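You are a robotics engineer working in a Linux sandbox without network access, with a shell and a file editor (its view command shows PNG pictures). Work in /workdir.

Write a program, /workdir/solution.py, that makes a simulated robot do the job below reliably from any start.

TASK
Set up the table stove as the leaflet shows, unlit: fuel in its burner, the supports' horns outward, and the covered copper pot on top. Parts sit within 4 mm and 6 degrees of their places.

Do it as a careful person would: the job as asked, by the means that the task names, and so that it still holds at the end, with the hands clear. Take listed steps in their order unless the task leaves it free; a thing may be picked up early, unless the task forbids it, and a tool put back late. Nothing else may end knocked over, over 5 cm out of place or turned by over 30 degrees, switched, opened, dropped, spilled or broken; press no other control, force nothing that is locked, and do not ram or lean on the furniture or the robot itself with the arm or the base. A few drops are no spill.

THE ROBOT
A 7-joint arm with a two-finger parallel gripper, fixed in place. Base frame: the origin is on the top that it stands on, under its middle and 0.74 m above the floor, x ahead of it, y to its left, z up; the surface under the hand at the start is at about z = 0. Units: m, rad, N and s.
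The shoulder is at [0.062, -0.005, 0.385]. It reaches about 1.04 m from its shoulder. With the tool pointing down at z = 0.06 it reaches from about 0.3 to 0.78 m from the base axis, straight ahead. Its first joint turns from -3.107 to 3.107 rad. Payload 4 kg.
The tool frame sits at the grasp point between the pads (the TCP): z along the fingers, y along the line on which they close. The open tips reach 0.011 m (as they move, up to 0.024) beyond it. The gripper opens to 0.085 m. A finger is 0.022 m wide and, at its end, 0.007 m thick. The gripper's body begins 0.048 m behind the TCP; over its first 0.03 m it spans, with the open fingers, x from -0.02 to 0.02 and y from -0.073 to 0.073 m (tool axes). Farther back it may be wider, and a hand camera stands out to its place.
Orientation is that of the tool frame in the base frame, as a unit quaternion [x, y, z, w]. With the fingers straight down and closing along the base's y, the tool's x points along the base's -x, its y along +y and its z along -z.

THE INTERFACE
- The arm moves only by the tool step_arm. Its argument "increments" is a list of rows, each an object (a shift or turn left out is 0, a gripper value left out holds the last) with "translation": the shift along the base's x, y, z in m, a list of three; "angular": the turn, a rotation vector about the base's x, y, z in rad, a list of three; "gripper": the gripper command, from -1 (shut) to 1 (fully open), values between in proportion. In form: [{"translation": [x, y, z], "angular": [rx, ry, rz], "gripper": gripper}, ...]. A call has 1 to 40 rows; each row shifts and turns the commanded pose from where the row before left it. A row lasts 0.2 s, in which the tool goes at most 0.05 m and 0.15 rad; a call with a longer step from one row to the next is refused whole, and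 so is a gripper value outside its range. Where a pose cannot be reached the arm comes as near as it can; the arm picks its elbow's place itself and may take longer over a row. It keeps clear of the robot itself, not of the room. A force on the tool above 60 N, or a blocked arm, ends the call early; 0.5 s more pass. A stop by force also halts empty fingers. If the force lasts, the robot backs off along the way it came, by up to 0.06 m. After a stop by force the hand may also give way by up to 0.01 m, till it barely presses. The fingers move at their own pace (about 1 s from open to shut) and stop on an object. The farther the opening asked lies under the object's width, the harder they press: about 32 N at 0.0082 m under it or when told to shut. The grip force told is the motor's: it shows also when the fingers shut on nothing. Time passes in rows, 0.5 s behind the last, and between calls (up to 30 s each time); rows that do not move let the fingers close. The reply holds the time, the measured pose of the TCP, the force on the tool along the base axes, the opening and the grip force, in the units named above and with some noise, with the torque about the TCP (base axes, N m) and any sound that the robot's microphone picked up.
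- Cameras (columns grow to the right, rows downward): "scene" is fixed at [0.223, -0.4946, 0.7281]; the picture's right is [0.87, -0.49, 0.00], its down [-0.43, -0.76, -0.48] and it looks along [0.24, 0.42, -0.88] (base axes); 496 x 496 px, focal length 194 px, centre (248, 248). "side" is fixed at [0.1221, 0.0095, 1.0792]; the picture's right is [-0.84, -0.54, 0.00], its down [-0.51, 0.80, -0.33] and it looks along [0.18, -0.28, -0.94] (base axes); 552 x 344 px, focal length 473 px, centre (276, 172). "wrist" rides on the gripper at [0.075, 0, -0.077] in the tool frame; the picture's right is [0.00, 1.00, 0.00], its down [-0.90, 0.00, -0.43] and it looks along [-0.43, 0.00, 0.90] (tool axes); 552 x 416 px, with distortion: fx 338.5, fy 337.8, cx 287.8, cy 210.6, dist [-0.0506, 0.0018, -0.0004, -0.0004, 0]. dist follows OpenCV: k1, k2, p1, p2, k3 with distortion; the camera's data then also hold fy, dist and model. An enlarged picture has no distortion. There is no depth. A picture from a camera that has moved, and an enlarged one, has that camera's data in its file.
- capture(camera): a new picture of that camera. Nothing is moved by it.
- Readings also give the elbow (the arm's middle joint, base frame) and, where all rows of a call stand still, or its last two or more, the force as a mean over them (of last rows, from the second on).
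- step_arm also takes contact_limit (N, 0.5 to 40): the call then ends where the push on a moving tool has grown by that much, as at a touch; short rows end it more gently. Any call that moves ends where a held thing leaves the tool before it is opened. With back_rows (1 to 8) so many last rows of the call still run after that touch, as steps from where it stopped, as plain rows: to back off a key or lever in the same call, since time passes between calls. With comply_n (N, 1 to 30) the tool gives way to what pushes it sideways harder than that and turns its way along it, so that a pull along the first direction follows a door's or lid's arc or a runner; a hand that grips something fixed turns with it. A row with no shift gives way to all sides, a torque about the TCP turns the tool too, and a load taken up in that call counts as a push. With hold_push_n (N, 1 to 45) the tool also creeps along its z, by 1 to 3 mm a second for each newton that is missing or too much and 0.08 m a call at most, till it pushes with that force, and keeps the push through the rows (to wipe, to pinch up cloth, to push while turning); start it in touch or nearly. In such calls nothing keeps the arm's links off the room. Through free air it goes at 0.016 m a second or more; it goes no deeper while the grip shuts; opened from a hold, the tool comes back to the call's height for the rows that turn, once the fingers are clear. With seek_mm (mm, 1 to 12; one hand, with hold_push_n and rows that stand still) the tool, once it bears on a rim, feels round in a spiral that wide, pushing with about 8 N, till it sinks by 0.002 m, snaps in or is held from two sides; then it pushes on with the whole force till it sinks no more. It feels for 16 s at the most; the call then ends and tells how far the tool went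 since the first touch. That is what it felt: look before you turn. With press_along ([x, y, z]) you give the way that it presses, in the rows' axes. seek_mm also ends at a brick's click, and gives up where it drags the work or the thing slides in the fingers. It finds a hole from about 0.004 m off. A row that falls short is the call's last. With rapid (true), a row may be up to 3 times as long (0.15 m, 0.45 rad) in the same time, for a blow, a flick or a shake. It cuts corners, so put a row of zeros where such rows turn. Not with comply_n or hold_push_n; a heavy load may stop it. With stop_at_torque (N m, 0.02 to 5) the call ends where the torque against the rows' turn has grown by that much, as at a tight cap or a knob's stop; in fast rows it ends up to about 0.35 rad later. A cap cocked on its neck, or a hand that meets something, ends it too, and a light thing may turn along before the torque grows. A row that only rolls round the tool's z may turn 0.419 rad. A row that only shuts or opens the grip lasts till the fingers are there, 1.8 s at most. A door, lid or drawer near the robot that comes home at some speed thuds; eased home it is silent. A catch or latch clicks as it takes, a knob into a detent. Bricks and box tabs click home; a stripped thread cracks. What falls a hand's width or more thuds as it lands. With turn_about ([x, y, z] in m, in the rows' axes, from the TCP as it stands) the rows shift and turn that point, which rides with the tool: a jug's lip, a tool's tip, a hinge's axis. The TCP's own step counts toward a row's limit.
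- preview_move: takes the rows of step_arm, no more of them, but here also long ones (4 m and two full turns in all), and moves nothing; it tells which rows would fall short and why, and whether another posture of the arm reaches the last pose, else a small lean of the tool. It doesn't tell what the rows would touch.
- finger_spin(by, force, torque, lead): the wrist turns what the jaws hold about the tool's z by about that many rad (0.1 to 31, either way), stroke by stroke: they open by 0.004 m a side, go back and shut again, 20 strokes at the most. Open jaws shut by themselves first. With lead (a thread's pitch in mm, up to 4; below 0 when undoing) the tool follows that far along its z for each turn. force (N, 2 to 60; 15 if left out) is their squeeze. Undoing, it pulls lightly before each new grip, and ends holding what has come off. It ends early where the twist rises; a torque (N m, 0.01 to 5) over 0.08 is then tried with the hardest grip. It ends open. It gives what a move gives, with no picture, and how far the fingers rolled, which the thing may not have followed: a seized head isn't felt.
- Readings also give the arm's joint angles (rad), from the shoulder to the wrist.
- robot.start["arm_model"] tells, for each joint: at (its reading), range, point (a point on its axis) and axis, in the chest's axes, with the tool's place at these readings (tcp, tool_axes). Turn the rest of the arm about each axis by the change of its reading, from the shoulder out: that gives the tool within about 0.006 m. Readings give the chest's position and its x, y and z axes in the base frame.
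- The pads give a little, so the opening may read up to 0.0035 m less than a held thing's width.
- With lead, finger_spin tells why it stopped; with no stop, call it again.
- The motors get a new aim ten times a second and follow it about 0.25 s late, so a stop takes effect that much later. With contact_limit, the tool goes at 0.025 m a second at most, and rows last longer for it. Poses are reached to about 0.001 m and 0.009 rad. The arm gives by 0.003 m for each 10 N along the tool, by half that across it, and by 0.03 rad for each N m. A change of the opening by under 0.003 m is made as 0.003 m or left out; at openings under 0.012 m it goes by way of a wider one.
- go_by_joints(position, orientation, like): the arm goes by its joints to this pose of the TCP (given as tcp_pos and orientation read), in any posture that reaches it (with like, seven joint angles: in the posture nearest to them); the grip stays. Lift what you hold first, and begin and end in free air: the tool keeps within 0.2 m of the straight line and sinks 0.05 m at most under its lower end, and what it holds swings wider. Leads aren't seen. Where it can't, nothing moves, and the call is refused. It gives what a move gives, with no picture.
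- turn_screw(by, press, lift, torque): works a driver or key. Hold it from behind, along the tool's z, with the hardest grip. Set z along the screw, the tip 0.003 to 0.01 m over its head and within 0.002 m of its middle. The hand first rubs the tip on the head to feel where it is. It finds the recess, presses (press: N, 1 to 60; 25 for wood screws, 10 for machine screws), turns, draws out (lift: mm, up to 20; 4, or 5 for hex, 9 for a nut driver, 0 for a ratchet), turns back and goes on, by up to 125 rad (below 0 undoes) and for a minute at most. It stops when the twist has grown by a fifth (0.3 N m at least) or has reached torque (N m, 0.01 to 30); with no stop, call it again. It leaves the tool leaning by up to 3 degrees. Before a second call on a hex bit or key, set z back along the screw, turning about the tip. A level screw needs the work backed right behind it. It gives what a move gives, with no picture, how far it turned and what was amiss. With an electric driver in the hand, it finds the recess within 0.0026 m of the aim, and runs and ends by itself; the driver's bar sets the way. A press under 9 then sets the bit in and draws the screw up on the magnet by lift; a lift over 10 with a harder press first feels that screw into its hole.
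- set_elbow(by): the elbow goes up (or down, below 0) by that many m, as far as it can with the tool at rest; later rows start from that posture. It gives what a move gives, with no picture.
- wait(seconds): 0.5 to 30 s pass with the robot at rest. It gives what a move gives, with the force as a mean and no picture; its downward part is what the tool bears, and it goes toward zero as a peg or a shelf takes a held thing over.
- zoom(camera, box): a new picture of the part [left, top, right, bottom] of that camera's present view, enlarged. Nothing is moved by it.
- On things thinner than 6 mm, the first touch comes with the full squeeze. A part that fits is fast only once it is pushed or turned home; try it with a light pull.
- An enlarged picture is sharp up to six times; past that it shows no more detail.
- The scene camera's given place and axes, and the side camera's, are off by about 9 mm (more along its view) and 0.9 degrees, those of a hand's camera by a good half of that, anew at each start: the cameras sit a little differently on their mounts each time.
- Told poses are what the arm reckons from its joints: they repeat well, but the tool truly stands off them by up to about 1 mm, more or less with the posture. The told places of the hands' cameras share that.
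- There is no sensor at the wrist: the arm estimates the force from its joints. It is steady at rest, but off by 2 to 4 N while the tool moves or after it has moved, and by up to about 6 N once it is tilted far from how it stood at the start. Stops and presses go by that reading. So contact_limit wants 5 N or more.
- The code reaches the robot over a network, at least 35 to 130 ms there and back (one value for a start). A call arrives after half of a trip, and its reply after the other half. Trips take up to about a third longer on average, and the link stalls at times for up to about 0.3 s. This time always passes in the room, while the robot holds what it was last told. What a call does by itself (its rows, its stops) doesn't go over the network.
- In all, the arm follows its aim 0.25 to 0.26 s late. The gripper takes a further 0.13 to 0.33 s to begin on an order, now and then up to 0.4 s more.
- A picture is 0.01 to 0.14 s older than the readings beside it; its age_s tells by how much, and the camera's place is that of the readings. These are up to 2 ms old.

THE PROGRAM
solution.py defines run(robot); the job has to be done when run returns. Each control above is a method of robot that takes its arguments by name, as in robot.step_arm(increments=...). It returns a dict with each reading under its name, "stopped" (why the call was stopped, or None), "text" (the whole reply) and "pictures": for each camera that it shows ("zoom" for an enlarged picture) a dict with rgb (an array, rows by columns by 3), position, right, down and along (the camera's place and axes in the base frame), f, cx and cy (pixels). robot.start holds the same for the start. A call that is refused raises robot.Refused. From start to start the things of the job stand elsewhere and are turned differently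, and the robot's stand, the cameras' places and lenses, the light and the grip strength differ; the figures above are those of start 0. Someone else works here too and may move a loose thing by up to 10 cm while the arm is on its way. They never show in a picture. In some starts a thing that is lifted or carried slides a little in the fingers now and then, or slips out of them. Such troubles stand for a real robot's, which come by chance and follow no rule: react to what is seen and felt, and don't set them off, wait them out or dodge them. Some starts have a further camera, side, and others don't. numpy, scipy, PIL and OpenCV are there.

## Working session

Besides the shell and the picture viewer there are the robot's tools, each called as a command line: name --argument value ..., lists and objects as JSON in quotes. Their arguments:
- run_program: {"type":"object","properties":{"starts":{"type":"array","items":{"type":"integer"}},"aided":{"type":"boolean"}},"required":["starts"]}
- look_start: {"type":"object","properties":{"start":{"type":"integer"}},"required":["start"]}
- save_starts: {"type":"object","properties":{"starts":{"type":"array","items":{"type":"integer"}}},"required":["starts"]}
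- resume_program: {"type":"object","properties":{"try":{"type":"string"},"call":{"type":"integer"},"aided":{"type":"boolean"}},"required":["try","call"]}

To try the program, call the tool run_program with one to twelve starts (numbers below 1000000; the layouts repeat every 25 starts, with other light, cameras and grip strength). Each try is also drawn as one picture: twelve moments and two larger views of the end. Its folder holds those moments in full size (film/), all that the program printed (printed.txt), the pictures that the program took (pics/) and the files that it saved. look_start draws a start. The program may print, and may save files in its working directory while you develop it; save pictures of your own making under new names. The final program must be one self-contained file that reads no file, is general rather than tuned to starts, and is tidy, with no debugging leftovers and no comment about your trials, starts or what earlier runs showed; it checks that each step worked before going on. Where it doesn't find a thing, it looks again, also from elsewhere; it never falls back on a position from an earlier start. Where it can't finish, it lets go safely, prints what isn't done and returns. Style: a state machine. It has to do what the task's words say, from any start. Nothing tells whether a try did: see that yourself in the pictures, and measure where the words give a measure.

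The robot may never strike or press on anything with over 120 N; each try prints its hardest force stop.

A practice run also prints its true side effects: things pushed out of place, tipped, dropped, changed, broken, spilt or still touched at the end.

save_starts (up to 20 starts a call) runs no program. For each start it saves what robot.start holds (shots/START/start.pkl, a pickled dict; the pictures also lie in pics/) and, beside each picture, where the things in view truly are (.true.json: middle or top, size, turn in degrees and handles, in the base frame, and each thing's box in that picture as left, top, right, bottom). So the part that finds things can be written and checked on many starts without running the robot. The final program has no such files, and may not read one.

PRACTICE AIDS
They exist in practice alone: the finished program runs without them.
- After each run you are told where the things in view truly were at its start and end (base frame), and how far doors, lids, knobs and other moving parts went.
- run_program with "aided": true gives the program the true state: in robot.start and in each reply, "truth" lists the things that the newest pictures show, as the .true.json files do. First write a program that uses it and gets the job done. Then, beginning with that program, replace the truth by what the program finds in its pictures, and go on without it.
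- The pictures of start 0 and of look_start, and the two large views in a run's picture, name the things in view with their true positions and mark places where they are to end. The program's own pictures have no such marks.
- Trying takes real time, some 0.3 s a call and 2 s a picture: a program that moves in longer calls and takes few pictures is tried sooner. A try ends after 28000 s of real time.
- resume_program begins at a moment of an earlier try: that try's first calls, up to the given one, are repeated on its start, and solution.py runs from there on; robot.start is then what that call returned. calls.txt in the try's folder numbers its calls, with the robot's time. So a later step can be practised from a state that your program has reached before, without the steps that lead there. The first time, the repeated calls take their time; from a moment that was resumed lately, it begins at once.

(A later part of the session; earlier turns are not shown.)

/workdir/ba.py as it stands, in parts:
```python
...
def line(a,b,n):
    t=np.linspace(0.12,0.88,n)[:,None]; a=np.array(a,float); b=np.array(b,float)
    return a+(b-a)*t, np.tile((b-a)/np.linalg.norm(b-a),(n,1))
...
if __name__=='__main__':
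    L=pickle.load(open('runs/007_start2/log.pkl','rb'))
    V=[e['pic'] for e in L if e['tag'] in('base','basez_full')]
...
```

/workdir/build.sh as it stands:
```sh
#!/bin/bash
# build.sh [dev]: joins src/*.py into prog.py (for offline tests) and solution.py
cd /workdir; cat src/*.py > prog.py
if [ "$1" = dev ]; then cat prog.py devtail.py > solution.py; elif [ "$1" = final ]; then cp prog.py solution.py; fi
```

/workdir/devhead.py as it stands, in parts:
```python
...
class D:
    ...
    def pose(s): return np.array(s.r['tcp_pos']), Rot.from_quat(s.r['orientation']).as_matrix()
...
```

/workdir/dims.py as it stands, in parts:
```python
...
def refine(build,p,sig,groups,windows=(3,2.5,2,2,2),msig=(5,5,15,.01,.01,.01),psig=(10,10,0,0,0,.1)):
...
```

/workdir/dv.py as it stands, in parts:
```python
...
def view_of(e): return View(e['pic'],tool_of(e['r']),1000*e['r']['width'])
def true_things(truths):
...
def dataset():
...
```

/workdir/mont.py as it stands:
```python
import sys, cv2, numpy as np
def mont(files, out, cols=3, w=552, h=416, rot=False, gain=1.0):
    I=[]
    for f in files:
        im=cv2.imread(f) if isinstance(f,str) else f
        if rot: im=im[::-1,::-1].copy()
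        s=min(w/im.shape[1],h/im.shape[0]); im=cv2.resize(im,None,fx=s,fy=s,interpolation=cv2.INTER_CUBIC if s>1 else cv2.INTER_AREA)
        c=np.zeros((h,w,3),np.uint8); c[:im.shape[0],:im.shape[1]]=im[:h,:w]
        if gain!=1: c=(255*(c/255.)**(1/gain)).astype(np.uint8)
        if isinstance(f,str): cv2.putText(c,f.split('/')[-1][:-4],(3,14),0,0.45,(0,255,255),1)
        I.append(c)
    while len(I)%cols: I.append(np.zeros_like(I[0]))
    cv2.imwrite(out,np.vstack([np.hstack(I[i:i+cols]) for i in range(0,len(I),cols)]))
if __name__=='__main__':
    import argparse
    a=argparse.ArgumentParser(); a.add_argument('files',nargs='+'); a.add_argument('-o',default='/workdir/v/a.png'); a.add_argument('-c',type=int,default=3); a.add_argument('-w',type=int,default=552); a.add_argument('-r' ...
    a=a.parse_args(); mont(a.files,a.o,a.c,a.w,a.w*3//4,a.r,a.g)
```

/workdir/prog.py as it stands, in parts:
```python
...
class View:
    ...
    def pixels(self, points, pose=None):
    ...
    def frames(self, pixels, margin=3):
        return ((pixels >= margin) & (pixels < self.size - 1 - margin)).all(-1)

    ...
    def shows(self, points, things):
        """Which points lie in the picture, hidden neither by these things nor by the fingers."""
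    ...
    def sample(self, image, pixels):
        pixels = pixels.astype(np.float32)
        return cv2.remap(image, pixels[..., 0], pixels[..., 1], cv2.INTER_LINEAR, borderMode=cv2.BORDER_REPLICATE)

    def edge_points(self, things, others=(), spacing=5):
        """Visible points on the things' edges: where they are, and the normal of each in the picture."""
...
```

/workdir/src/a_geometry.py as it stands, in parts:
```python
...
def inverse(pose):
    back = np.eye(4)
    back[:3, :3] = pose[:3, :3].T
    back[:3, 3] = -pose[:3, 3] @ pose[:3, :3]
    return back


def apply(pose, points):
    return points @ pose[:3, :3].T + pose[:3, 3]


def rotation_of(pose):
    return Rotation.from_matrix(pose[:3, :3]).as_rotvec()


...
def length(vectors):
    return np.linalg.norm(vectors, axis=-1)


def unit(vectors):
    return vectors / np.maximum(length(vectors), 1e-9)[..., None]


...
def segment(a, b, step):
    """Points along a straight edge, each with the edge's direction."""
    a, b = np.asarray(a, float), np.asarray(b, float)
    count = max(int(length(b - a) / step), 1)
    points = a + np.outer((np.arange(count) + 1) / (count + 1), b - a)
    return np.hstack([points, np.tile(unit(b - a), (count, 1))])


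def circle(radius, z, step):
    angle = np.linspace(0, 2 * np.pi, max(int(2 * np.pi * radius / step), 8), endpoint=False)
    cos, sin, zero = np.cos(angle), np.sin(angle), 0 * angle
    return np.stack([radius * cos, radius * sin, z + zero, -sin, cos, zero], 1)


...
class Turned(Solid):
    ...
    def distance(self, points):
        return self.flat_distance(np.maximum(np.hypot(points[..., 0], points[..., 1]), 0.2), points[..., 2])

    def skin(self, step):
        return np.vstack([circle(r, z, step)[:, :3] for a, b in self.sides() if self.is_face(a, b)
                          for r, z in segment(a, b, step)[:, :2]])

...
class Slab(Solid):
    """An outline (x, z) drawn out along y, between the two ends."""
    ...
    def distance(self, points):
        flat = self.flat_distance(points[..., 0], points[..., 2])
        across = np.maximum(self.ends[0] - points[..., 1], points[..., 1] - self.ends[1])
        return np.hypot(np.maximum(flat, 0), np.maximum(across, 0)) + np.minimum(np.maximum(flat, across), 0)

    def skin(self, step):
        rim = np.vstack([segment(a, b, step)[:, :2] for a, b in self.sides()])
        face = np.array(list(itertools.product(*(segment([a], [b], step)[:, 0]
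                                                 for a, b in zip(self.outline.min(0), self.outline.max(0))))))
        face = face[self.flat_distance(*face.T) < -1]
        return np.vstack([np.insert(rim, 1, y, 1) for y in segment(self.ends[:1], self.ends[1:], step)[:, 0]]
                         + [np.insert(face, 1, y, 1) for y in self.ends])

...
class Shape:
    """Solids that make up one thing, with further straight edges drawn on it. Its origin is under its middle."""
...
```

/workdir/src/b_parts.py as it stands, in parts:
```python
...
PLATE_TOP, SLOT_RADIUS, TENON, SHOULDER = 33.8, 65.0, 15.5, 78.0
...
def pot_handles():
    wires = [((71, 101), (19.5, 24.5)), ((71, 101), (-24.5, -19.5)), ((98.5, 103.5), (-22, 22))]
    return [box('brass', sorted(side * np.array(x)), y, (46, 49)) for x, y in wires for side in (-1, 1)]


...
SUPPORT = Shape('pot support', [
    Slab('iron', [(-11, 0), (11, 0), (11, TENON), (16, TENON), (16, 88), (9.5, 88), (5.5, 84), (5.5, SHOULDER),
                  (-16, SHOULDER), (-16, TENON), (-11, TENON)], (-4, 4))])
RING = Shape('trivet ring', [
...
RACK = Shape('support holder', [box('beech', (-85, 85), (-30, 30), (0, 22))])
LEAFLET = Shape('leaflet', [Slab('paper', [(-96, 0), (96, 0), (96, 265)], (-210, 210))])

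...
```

View /workdir/v/a.png

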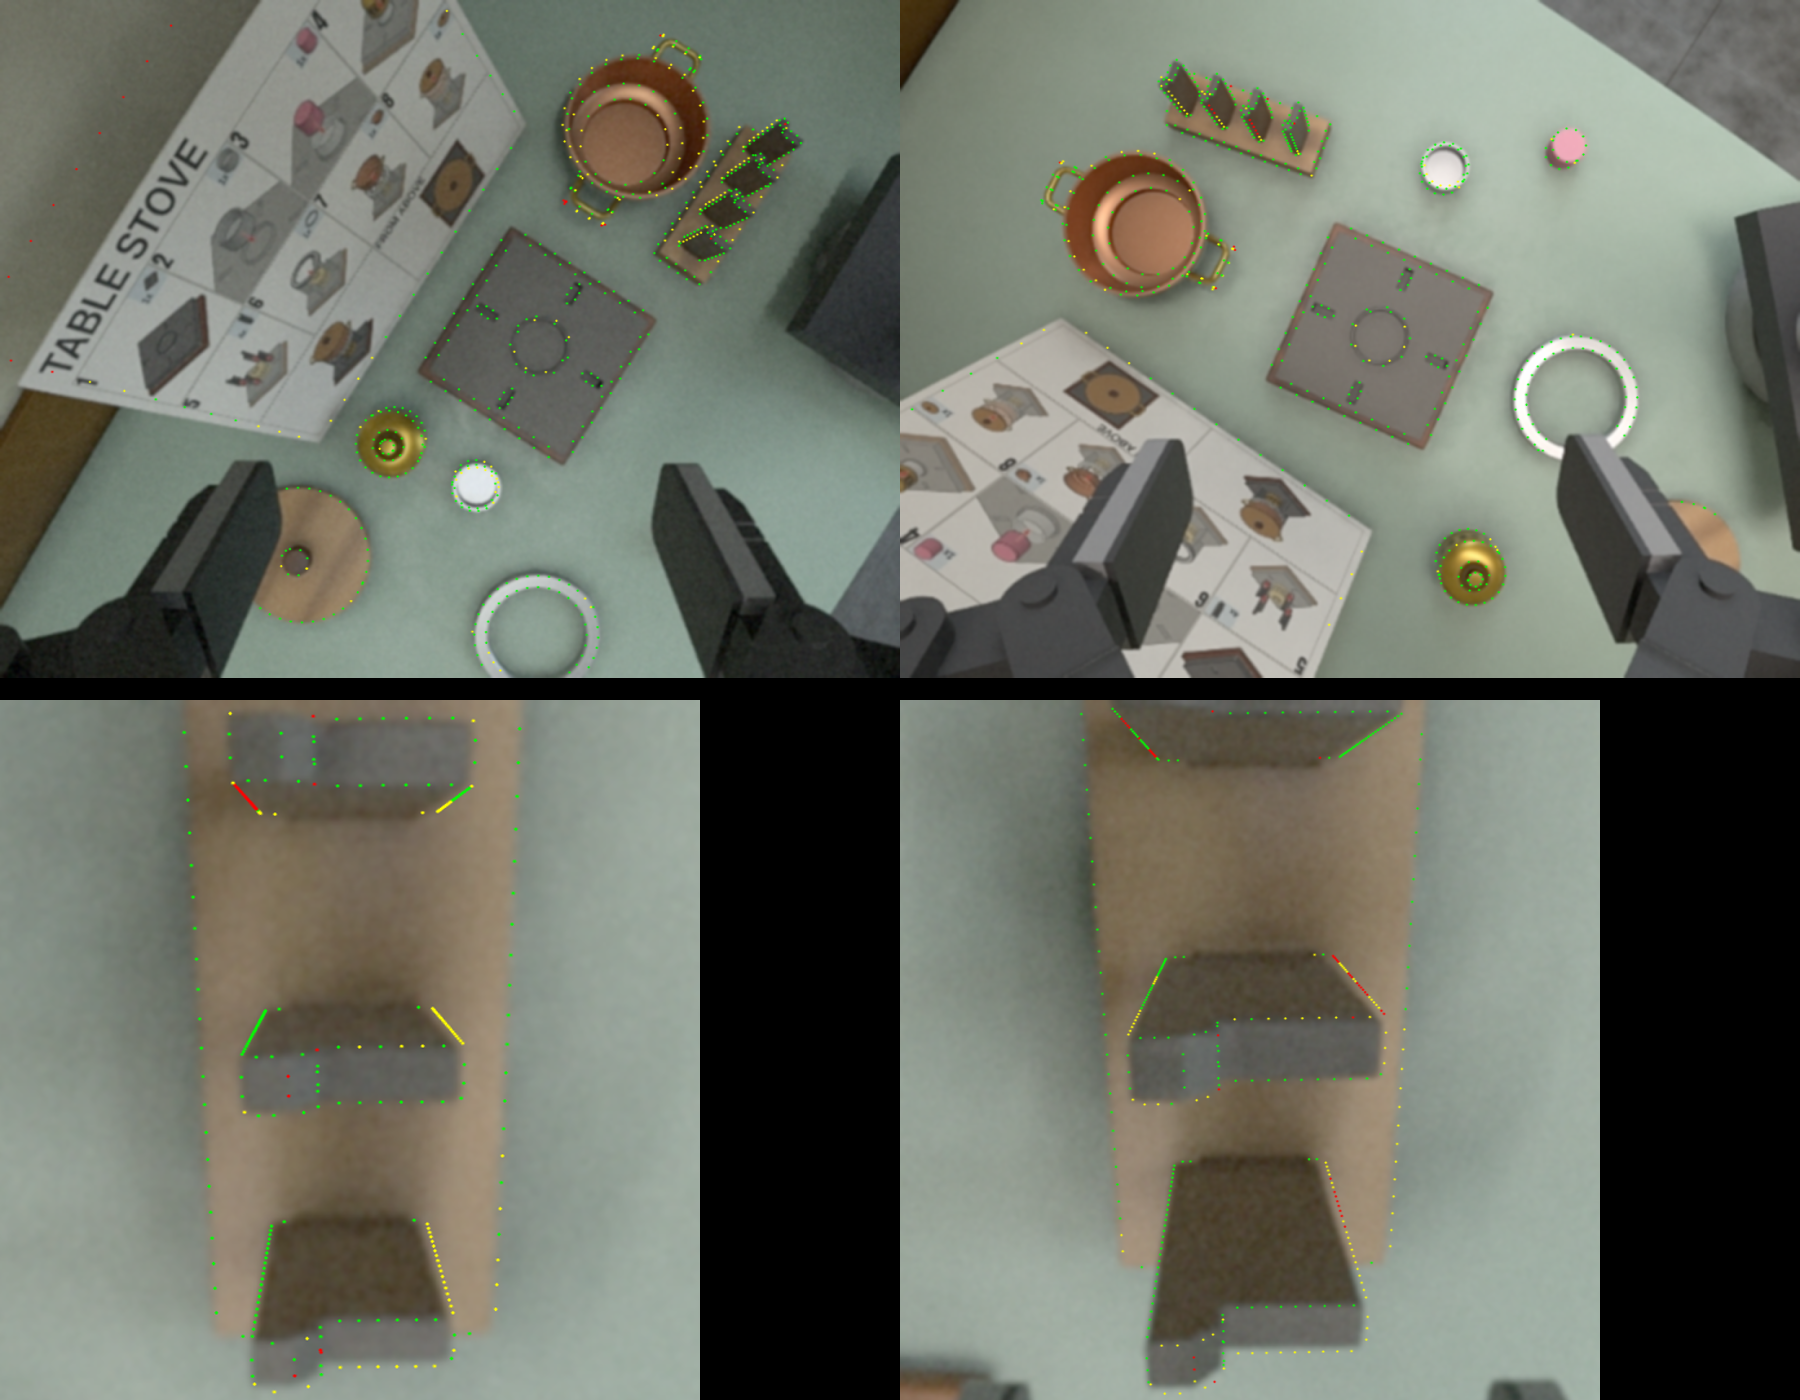

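```bash
cd /workdir; cat > t.py <<'E'
from dims import *
D=dataset(); cal=pickle.load(open('cal.pkl','rb'))
def groups(shape,D=D):
    G=[]
    for s,(V,T) in D.items():
        for t in T:
            if t.shape is shape:
                o=[x for x in T if x is not t and x.shape is not LEAFLET]
                vs=[v for v in V if len(v.edge_points([t],o)[0])>15]
                if vs and (s>2 or sum(x.shape is shape for x in T)in(1,4)): G.append(dict(views=vs,pose=t.pose,mount=vs[0].mount,others=o,true=t.pose))
    return G
def go(shape,build,p,sig=None,psig=(2,2,0,0,0,0),D=D,windows=(3,2.5,2,2,2)):
    G=groups(shape,D); print(shape.name,len(G),sum(len(g['views']) for g in G))
    p=np.array(p,float)+np.arange(len(p))*0.0013+0.001
    refine(build,p,sig or [2]*len(p),G,windows=windows,msig=[0]*6,psig=psig)
    print('rms',np.sqrt(np.mean([((g['pose']-g['true'])[:2,3])**2 for g in G])))
    return G
class Board(Slab):
    def edges(s,eye,step):
        a,b=s.outline[0],s.outline[2]; c=[np.insert(a,1,s.ends[0]),np.insert(a,1,s.ends[1]),np.insert(b,1,s.ends[1]),np.insert(b,1,s.ends[0])]
        return np.vstack([segment(c[i-1],c[i],step) for i in range(4)])
#go(LEAFLET,lambda p:Shape('',[Board('',[(p[0],p[1]),(96,0),(p[2],p[3])],(-p[4],p[4]))]),[-102,1,75,265,210],[5]*5,psig=(.5,.5,0,0,0,.005),windows=(8,6,4,3,2))
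L=pickle.load(open('runs/007_start2/log.pkl','rb')); V=[]
for e in L:
    if e['tag'] in('rack','rackz'):
        v=view_of(e); v.mount=cal[2][0]; v.pose=v.told@v.mount; V.append(v); T=true_things([e['truth']]) if len(V)==1 else T
def sup(p):
    w,t,sh,top,hx,hx2=p
    return Shape('',[Slab('iron', [(-11, 0), (11, 0), (11, TENON), (w, TENON), (w, top), (hx2, top), (hx, top-4), (hx, sh),(-w, sh), (-w, TENON), (-11, TENON)], (-t, t))])
G=go(SUPPORT,sup,[15.6,3.7,77.5,87.5,5.5,9.5],psig=(2,2,0,.02,.02,.03),D={2:(V[:3],T)},windows=(4,3,2.5,2,2,2))
for g in G: print((inverse(g['true'])@g['pose'])[:3,3],rotation_of(inverse(g['true'])@g['pose'])/DEG)
def pot(p):
    wires=[((71,p[0]-2.5),(p[2],p[3])),((71,p[0]-2.5),(-p[3],-p[2])),((p[1],p[0]),(-22,22))]
    return Shape('',[POT.solids[0]]+[box('brass', sorted(side * np.array(x)), y, (p[4]-.5,p[4]+.5)) for x, y in wires for side in (-1, 1)])
go(POT,pot,[103.5,98.5,19.5,24.5,47.5],psig=(2,2,0,0,0,.03))
V,T=D[27]; lf=[t for t in T if t.shape is LEAFLET][0]
from cam import plane
def rect(v,T,ra,rb,res):
    A,B=np.meshgrid(np.arange(*ra,res),np.arange(*rb,res)); P=apply(T,np.stack([A,B,0*A],-1)); return v.sample(v.rgb,v.pixels(P))[...,::-1].astype(np.uint8)
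for s in (25,27,29,30,31,33,34):
  V,T=D[s]; lf=[t for t in T if t.shape is LEAFLET][0]; rows=[]
  # triangulate the board: brightest-edge search along x for foot and top edges
  for v in V[:4]:
    out=[]
    for z,xs in ((0,np.arange(-120,-80,.5)),(265,np.arange(20,110,.5))):
        P=apply(lf.pose,np.stack(np.broadcast_arrays(xs[:,None],np.linspace(-190,190,40)[None],z),-1)); U=v.pixels(P); ok=(v.frames(U)&((U[...,1]<265)|(abs(U[...,0]-290)<90))).all(0)
        if ok.sum()>5:
            I=v.sample(v.rgb,U[:,ok]).mean(1); g=length(I[2:]-I[:-2]); out.append((z,xs[1+g.argmax()],round(apply(inverse(lf.pose),v.eye)[0])))
    rows.append(out)
  print(s,[[tuple(map(float,o)) for o in r] for r in rows])
E
time python3 t.py
```

```text
pot support 3 9
[15.61  3.69 77.86 88.16  5.43  9.36] 
+- [0.04 0.03 0.18 0.18 0.05 0.1 ] med 0.316
rms 1.0546958782891194
[0.38 2.23 0.04] [ 1.92 -0.37 -0.43]
[0.43 0.87 0.  ] [ 0.43 -0.36 -0.78]
[0.62 0.48 0.  ] [ 0.24 -0.71 -0.11]
copper pot 13 63
[102.86  98.68  19.33  24.27  46.91] 
+- [0.07 0.07 0.06 0.06 0.1 ] med 0.438
rms 0.8364286957426667
25 [[(0.0, -96.5, -238.0), (265.0, 43.5, -238.0)], [(0.0, -98.0, -113.0)], [(0.0, -97.5, -184.0), (265.0, 53.5, -184.0)], [(0.0, -95.5, -386.0)]]
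27 [[(0.0, -93.5, -442.0)], [], [(0.0, -95.0, -274.0)], [(0.0, -97.0, -112.0), (265.0, 54.5, -112.0)]]
29 [[(0.0, -97.5, -161.0), (265.0, 28.0, -161.0)], [(0.0, -94.0, -472.0)], [(0.0, -96.5, -238.0)], [(0.0, -98.0, -123.0)]]
30 [[(0.0, -96.0, -198.0)], [(0.0, -95.5, -293.0)], [(0.0, -97.0, -109.0), (265.0, 55.5, -109.0)], [(0.0, -97.5, -67.0), (265.0, 55.5, -67.0)]]
31 [[(0.0, -97.5, -79.0)], [(0.0, -94.0, -343.0)], [(0.0, -96.5, -137.0), (265.0, 55.5, -137.0)], [(0.0, -97.5, -65.0)]]
33 [[], [], [(0.0, -94.0, -258.0)], [(0.0, -94.5, -258.0)]]
34 [[(0.0, -97.5, -84.0)], [(0.0, -95.5, -327.0)], [(0.0, -96.5, -127.0), (265.0, 55.0, -127.0)], [(0.0, -97.5, -63.0)]]
real	0m16.560s
user	0m16.327s
sys	0m0.346s
```

```bash
cd /workdir; python3 - <<'E'
s=open('src/b_parts.py').read()
s=s.replace("[(-96, 0), (96, 0), (96, 265)]","[(-96.5, 0), (96, 0), (55, 265)]")
s=s.replace("""[(-11, 0), (11, 0), (11, TENON), (16, TENON), (16, 88), (9.5, 88), (5.5, 84), (5.5, SHOULDER),
                  (-16, SHOULDER), (-16, TENON), (-11, TENON)], (-4, 4))""","""[(-10.7, 0), (10.7, 0), (10.7, TENON), (15.6, TENON), (15.6, 88), (9.4, 88), (5.5, 84),
                  (5.5, SHOULDER), (-15.6, SHOULDER), (-15.6, TENON), (-10.7, TENON)], (-3.7, 3.7))""")
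s=s.replace("((98.5, 103.5), (-22, 22))]","((98.5, 103), (-22, 22))]").replace("(46, 49)","(46, 48)")
open('src/b_parts.py','w').write(s)
E
./build.sh; cat > t.py <<'E'
from dv import *
import matplotlib; matplotlib.use('Agg'); import matplotlib.pyplot as plt
D=dataset(); S={}
for s,(V,T) in D.items():
    A=np.vstack([v.rgb[:260:3,::3].reshape(-1,3) for v in V[:4]])+4; l=np.log(A); a=l[:,0]-l[:,1]; b=l[:,2]-l[:,1]
    g=(a<-0.1)&(b<0.0)&(A[:,1]>50); wb=np.median(l[g],0); wb=np.array([np.median(a[g]),np.median(b[g]),np.median(l[g,1])]); print(s,wb,g.mean().round(2))
    def feat(v,U):
        l=np.log(v.sample(v.rgb,U[:,None])[:,0]+4); return np.stack([l[:,0]-l[:,1],l[:,2]-l[:,1],l[:,1]],1)-wb
    for v in V:
        for t in T:
            for so in t.shape.solids[:2]:
                P=apply(t.pose,so.skin(30 if t.shape is LEAFLET else 6)); 
                if t.shape is LEAFLET: P=P[(t.pose[:3,0]@(P-t.pose[:3,3]).T<50)]
                P=P[v.shows(P,T)]
                if len(P): S.setdefault(t.shape.name+' '+so.material,[]).append(feat(v,v.pixels(P)))
            if t.shape not in (LEAFLET,SUPPORT):
                P=apply(t.pose,circle(t.shape.radius+8,0.5,8)[:,:3]); P=P[v.shows(P,T)]
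                if len(P): S.setdefault('table',[]).append(feat(v,v.pixels(P)))
S={k:np.vstack(v) for k,v in S.items()}
pickle.dump(S,open('col.pkl','wb'))
f,ax=plt.subplots(4,8,figsize=(20,10)); ax=ax.reshape(2,2,8)
for i,(k,F) in enumerate(sorted(S.items())):
    F=F[np.random.permutation(len(F))[:4000]]
    a=ax[i//8,0,i%8]; a.plot(F[:,0],F[:,1],',k'); a.set_xlim(-.3,1.2); a.set_ylim(-1.3,.4); a.set_title(k); a.grid()
    a=ax[i//8,1,i%8]; a.plot(F[:,0],F[:,2],',k'); a.set_xlim(-.3,1.2); a.set_ylim(-2,1); a.grid()
    print(k,np.percentile(F,[10,50,90],0).T.round(2).tolist())
plt.tight_layout(); plt.savefig('v/a.png',dpi=90)
E
time python3 t.py
```

```text
Traceback (most recent call last):
  File "/workdir/t.py", line 2, in <module>
    import matplotlib; matplotlib.use('Agg'); import matplotlib.pyplot as plt
    ^^^^^^^^^^^^^^^^^
ModuleNotFoundError: No module named 'matplotlib'

real	0m0.531s
user	0m0.677s
sys	0m0.049s
```

View /workdir/v/a.png

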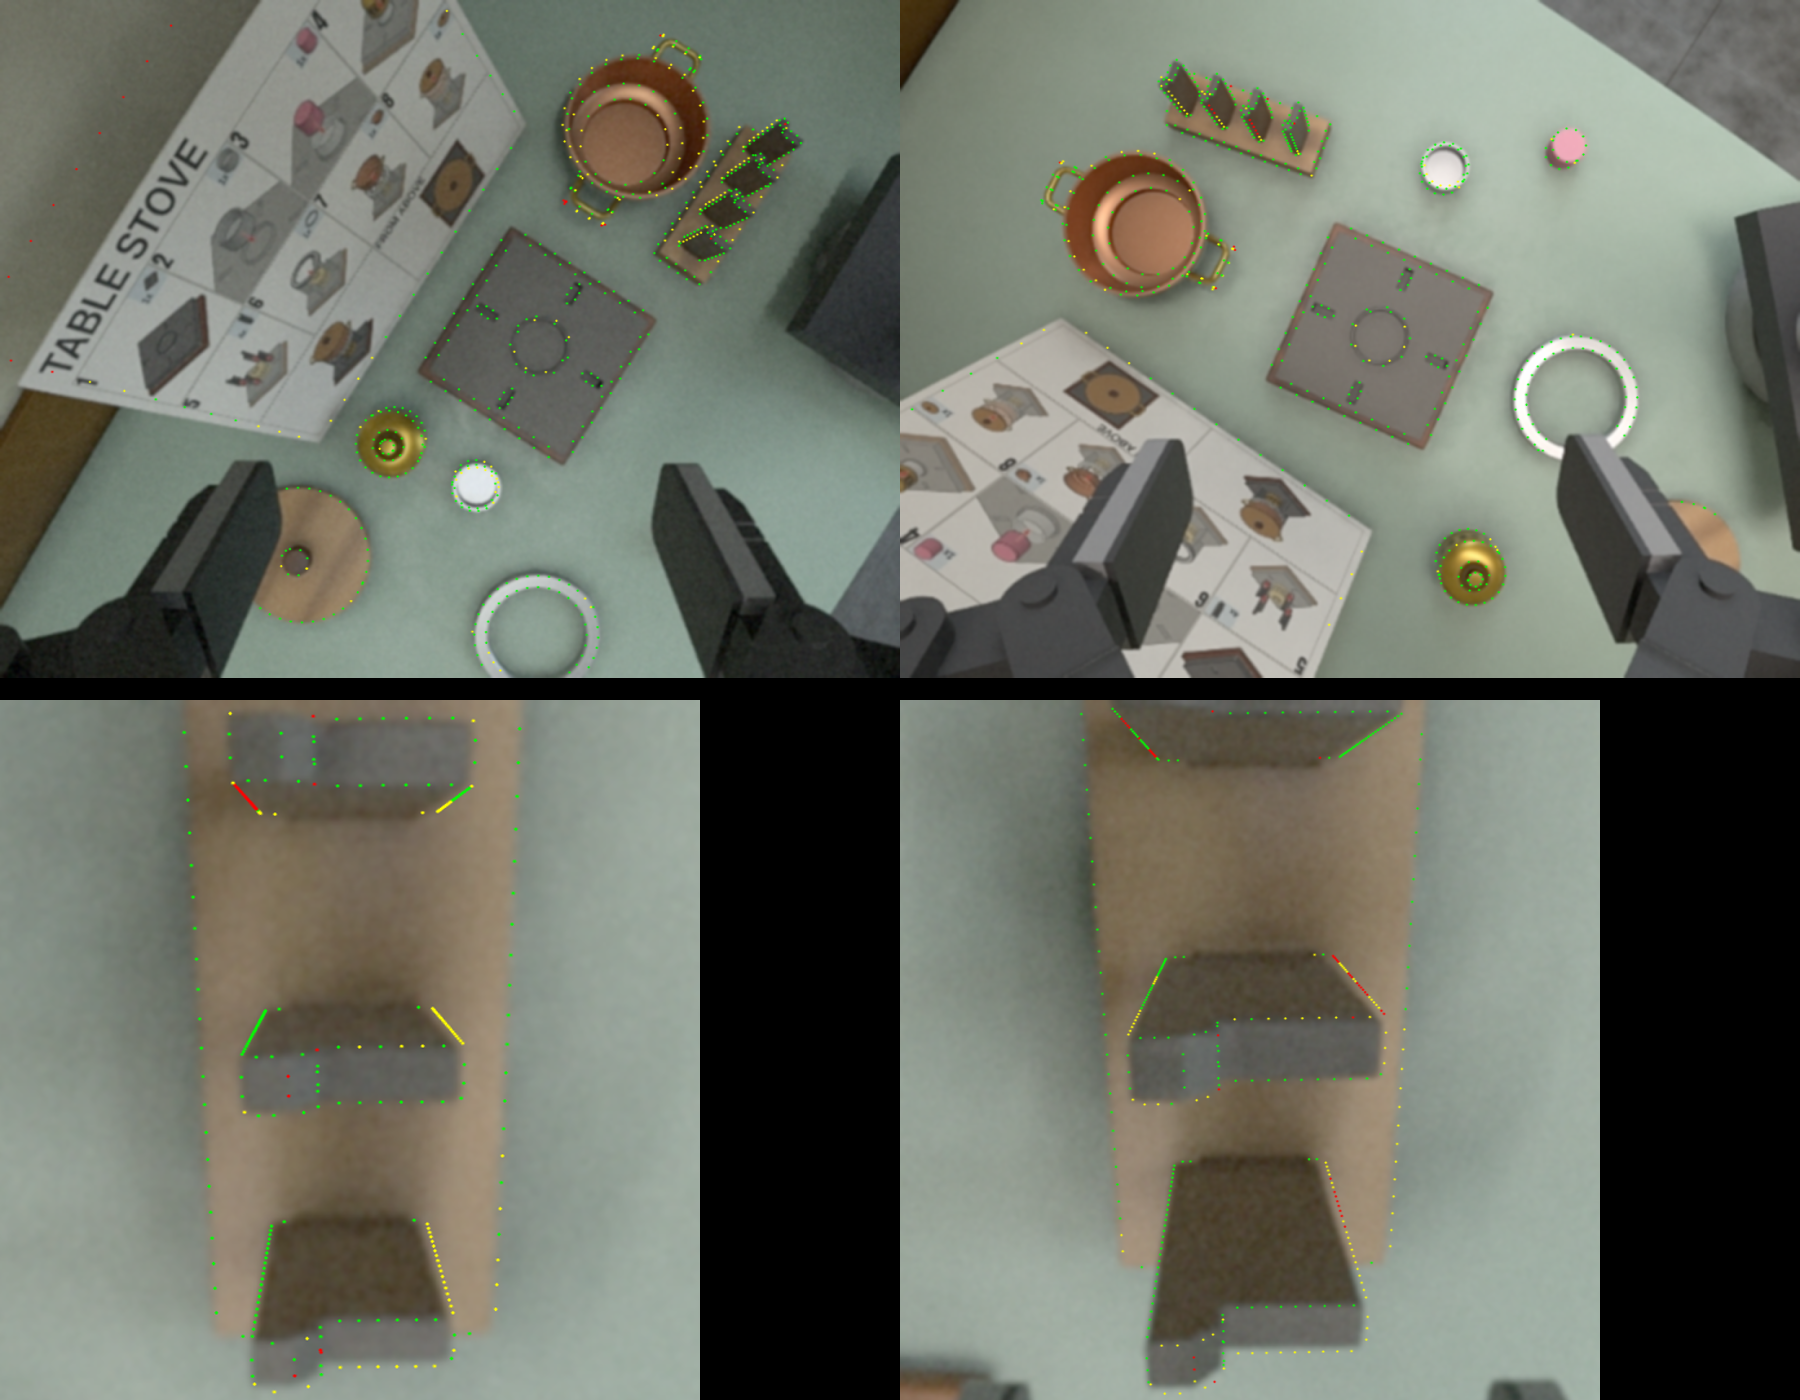

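```bash
cd /workdir; cat > t.py <<'E'
from dv import *
D=dataset(); S={}
for s,(V,T) in D.items():
    A=np.vstack([v.rgb[:260:3,::3].reshape(-1,3) for v in V[:4]])+4; l=np.log(A); a=l[:,0]-l[:,1]; b=l[:,2]-l[:,1]
    g=(a<-0.1)&(b<0.0)&(A[:,1]>50); wb=np.array([np.median(a[g]),np.median(b[g]),np.median(l[g,1])]); print(s,wb,g.mean().round(2),end='; ')
    def feat(v,U):
        l=np.log(v.sample(v.rgb,U[:,None])[:,0]+4); return np.stack([l[:,0]-l[:,1],l[:,2]-l[:,1],l[:,1]],1)-wb
    for v in V:
        for t in T:
            for so in t.shape.solids[:2]:
                P=apply(t.pose,so.skin(30 if t.shape is LEAFLET else 6)); 
                P=P[t.distance(P+2*unit(v.eye-P))>1.0]
                P=P[v.shows(P,T)]
                if len(P): S.setdefault(t.shape.name+' '+so.material,[]).append(feat(v,v.pixels(P)))
            if t.shape not in (LEAFLET,SUPPORT):
                P=apply(t.pose,circle(t.shape.radius+8,0.5,8)[:,:3]); P=P[v.shows(P,T)]
                if len(P): S.setdefault('table',[]).append(feat(v,v.pixels(P)))
S={k:np.vstack(v) for k,v in S.items()}
pickle.dump(S,open('col.pkl','wb')); ims=[]; print()
for k,F in sorted(S.items()):
    col=[]
    for j,(lo,hi) in ((1,(-1.3,.5)),(2,(-2,1))):
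        H=np.histogram2d(F[:,j],F[:,0],100,[(lo,hi),(-.3,1.2)])[0][::-1]; im=cv2.cvtColor(cv2.resize((255*(H/H.max())**.35).astype(np.uint8),None,fx=2,fy=2),8)
        for x in (0,.5,1): cv2.line(im,(int((x+.3)/1.5*200),0),(int((x+.3)/1.5*200),200),(90,60,0))
        for y in (-1.5,-1,-.5,0,.5): cv2.line(im,(0,int((hi-y)/(hi-lo)*200)),(200,int((hi-y)/(hi-lo)*200)),(0,90,0) if y else (0,0,160))
        col.append(im)
    cv2.putText(col[0],k,(2,12),0,.45,(0,255,255)); ims.append(np.vstack(col))
    print(k,np.percentile(F,[10,50,90],0).T.round(2).tolist())
mont(ims,'v/a.png',7,204,404)
E
time python3 t.py
```

```text
25 [-0.18 -0.14  4.53] 0.47; 26 [-0.13 -0.16  4.73] 0.51; 27 [-0.11 -0.13  4.97] 0.42; 28 [-0.17 -0.09  4.88] 0.51; 29 [-0.12 -0.16  4.84] 0.41; 30 [-0.15 -0.16  4.72] 0.5; 31 [-0.13 -0.12  4.81] 0.47; 32 [-0.15 -0.1   4.82] 0.36; 33 [-0.16 -0.12  4.95] 0.54; 34 [-0.11 -0.15  4.83] 0.38; 35 [-0.17 -0.11  4.79] 0.56; 36 [-0.12 -0.14  4.89] 0.47; 2 [-0.16 -0.11  4.87] 0.85; 
copper pot brass [[0.09, 0.31, 0.48], [-1.21, -0.63, -0.14], [-1.09, -0.76, -0.36]]
copper pot copper [[0.49, 0.6, 0.98], [-0.69, -0.3, -0.21], [-1.47, -0.75, -0.16]]
flame spreader brass [[0.22, 0.38, 0.42], [-1.21, -0.96, -0.5], [-1.07, -0.58, 0.17]]
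fuel block pink [[0.44, 0.6, 0.64], [0.13, 0.25, 0.27], [-0.87, -0.16, 0.02]]
fuel cup steel [[-0.01, 0.12, 0.16], [-0.01, 0.11, 0.14], [-0.5, 0.1, 0.56]]
leaflet paper [[0.12, 0.14, 0.26], [-0.02, 0.07, 0.11], [-0.74, 0.1, 0.3]]
pot support iron [[0.13, 0.22, 0.38], [-0.27, -0.13, 0.05], [-1.52, -1.24, -0.64]]
stove base iron [[0.15, 0.17, 0.19], [0.02, 0.05, 0.08], [-0.9, -0.61, -0.43]]
stove base walnut [[0.31, 0.4, 0.51], [-0.14, -0.02, 0.03], [-1.24, -0.87, -0.6]]
support holder beech [[0.34, 0.39, 0.43], [-0.33, -0.21, -0.13], [-1.01, -0.51, -0.26]]
table [[-0.01, 0.01, 0.04], [-0.03, -0.0, 0.02], [-0.31, -0.09, 0.1]]
trivet ring steel [[0.02, 0.13, 0.15], [0.01, 0.09, 0.13], [-0.46, 0.07, 0.58]]
wooden pot lid beech [[0.34, 0.41, 0.44], [-0.3, -0.23, -0.15], [-0.51, -0.27, -0.07]]
wooden pot lid walnut [[0.33, 0.41, 0.49], [-0.22, -0.08, 0.01], [-1.11, -0.8, -0.56]]
real	0m14.262s
user	0m14.188s
sys	0m0.226s
```

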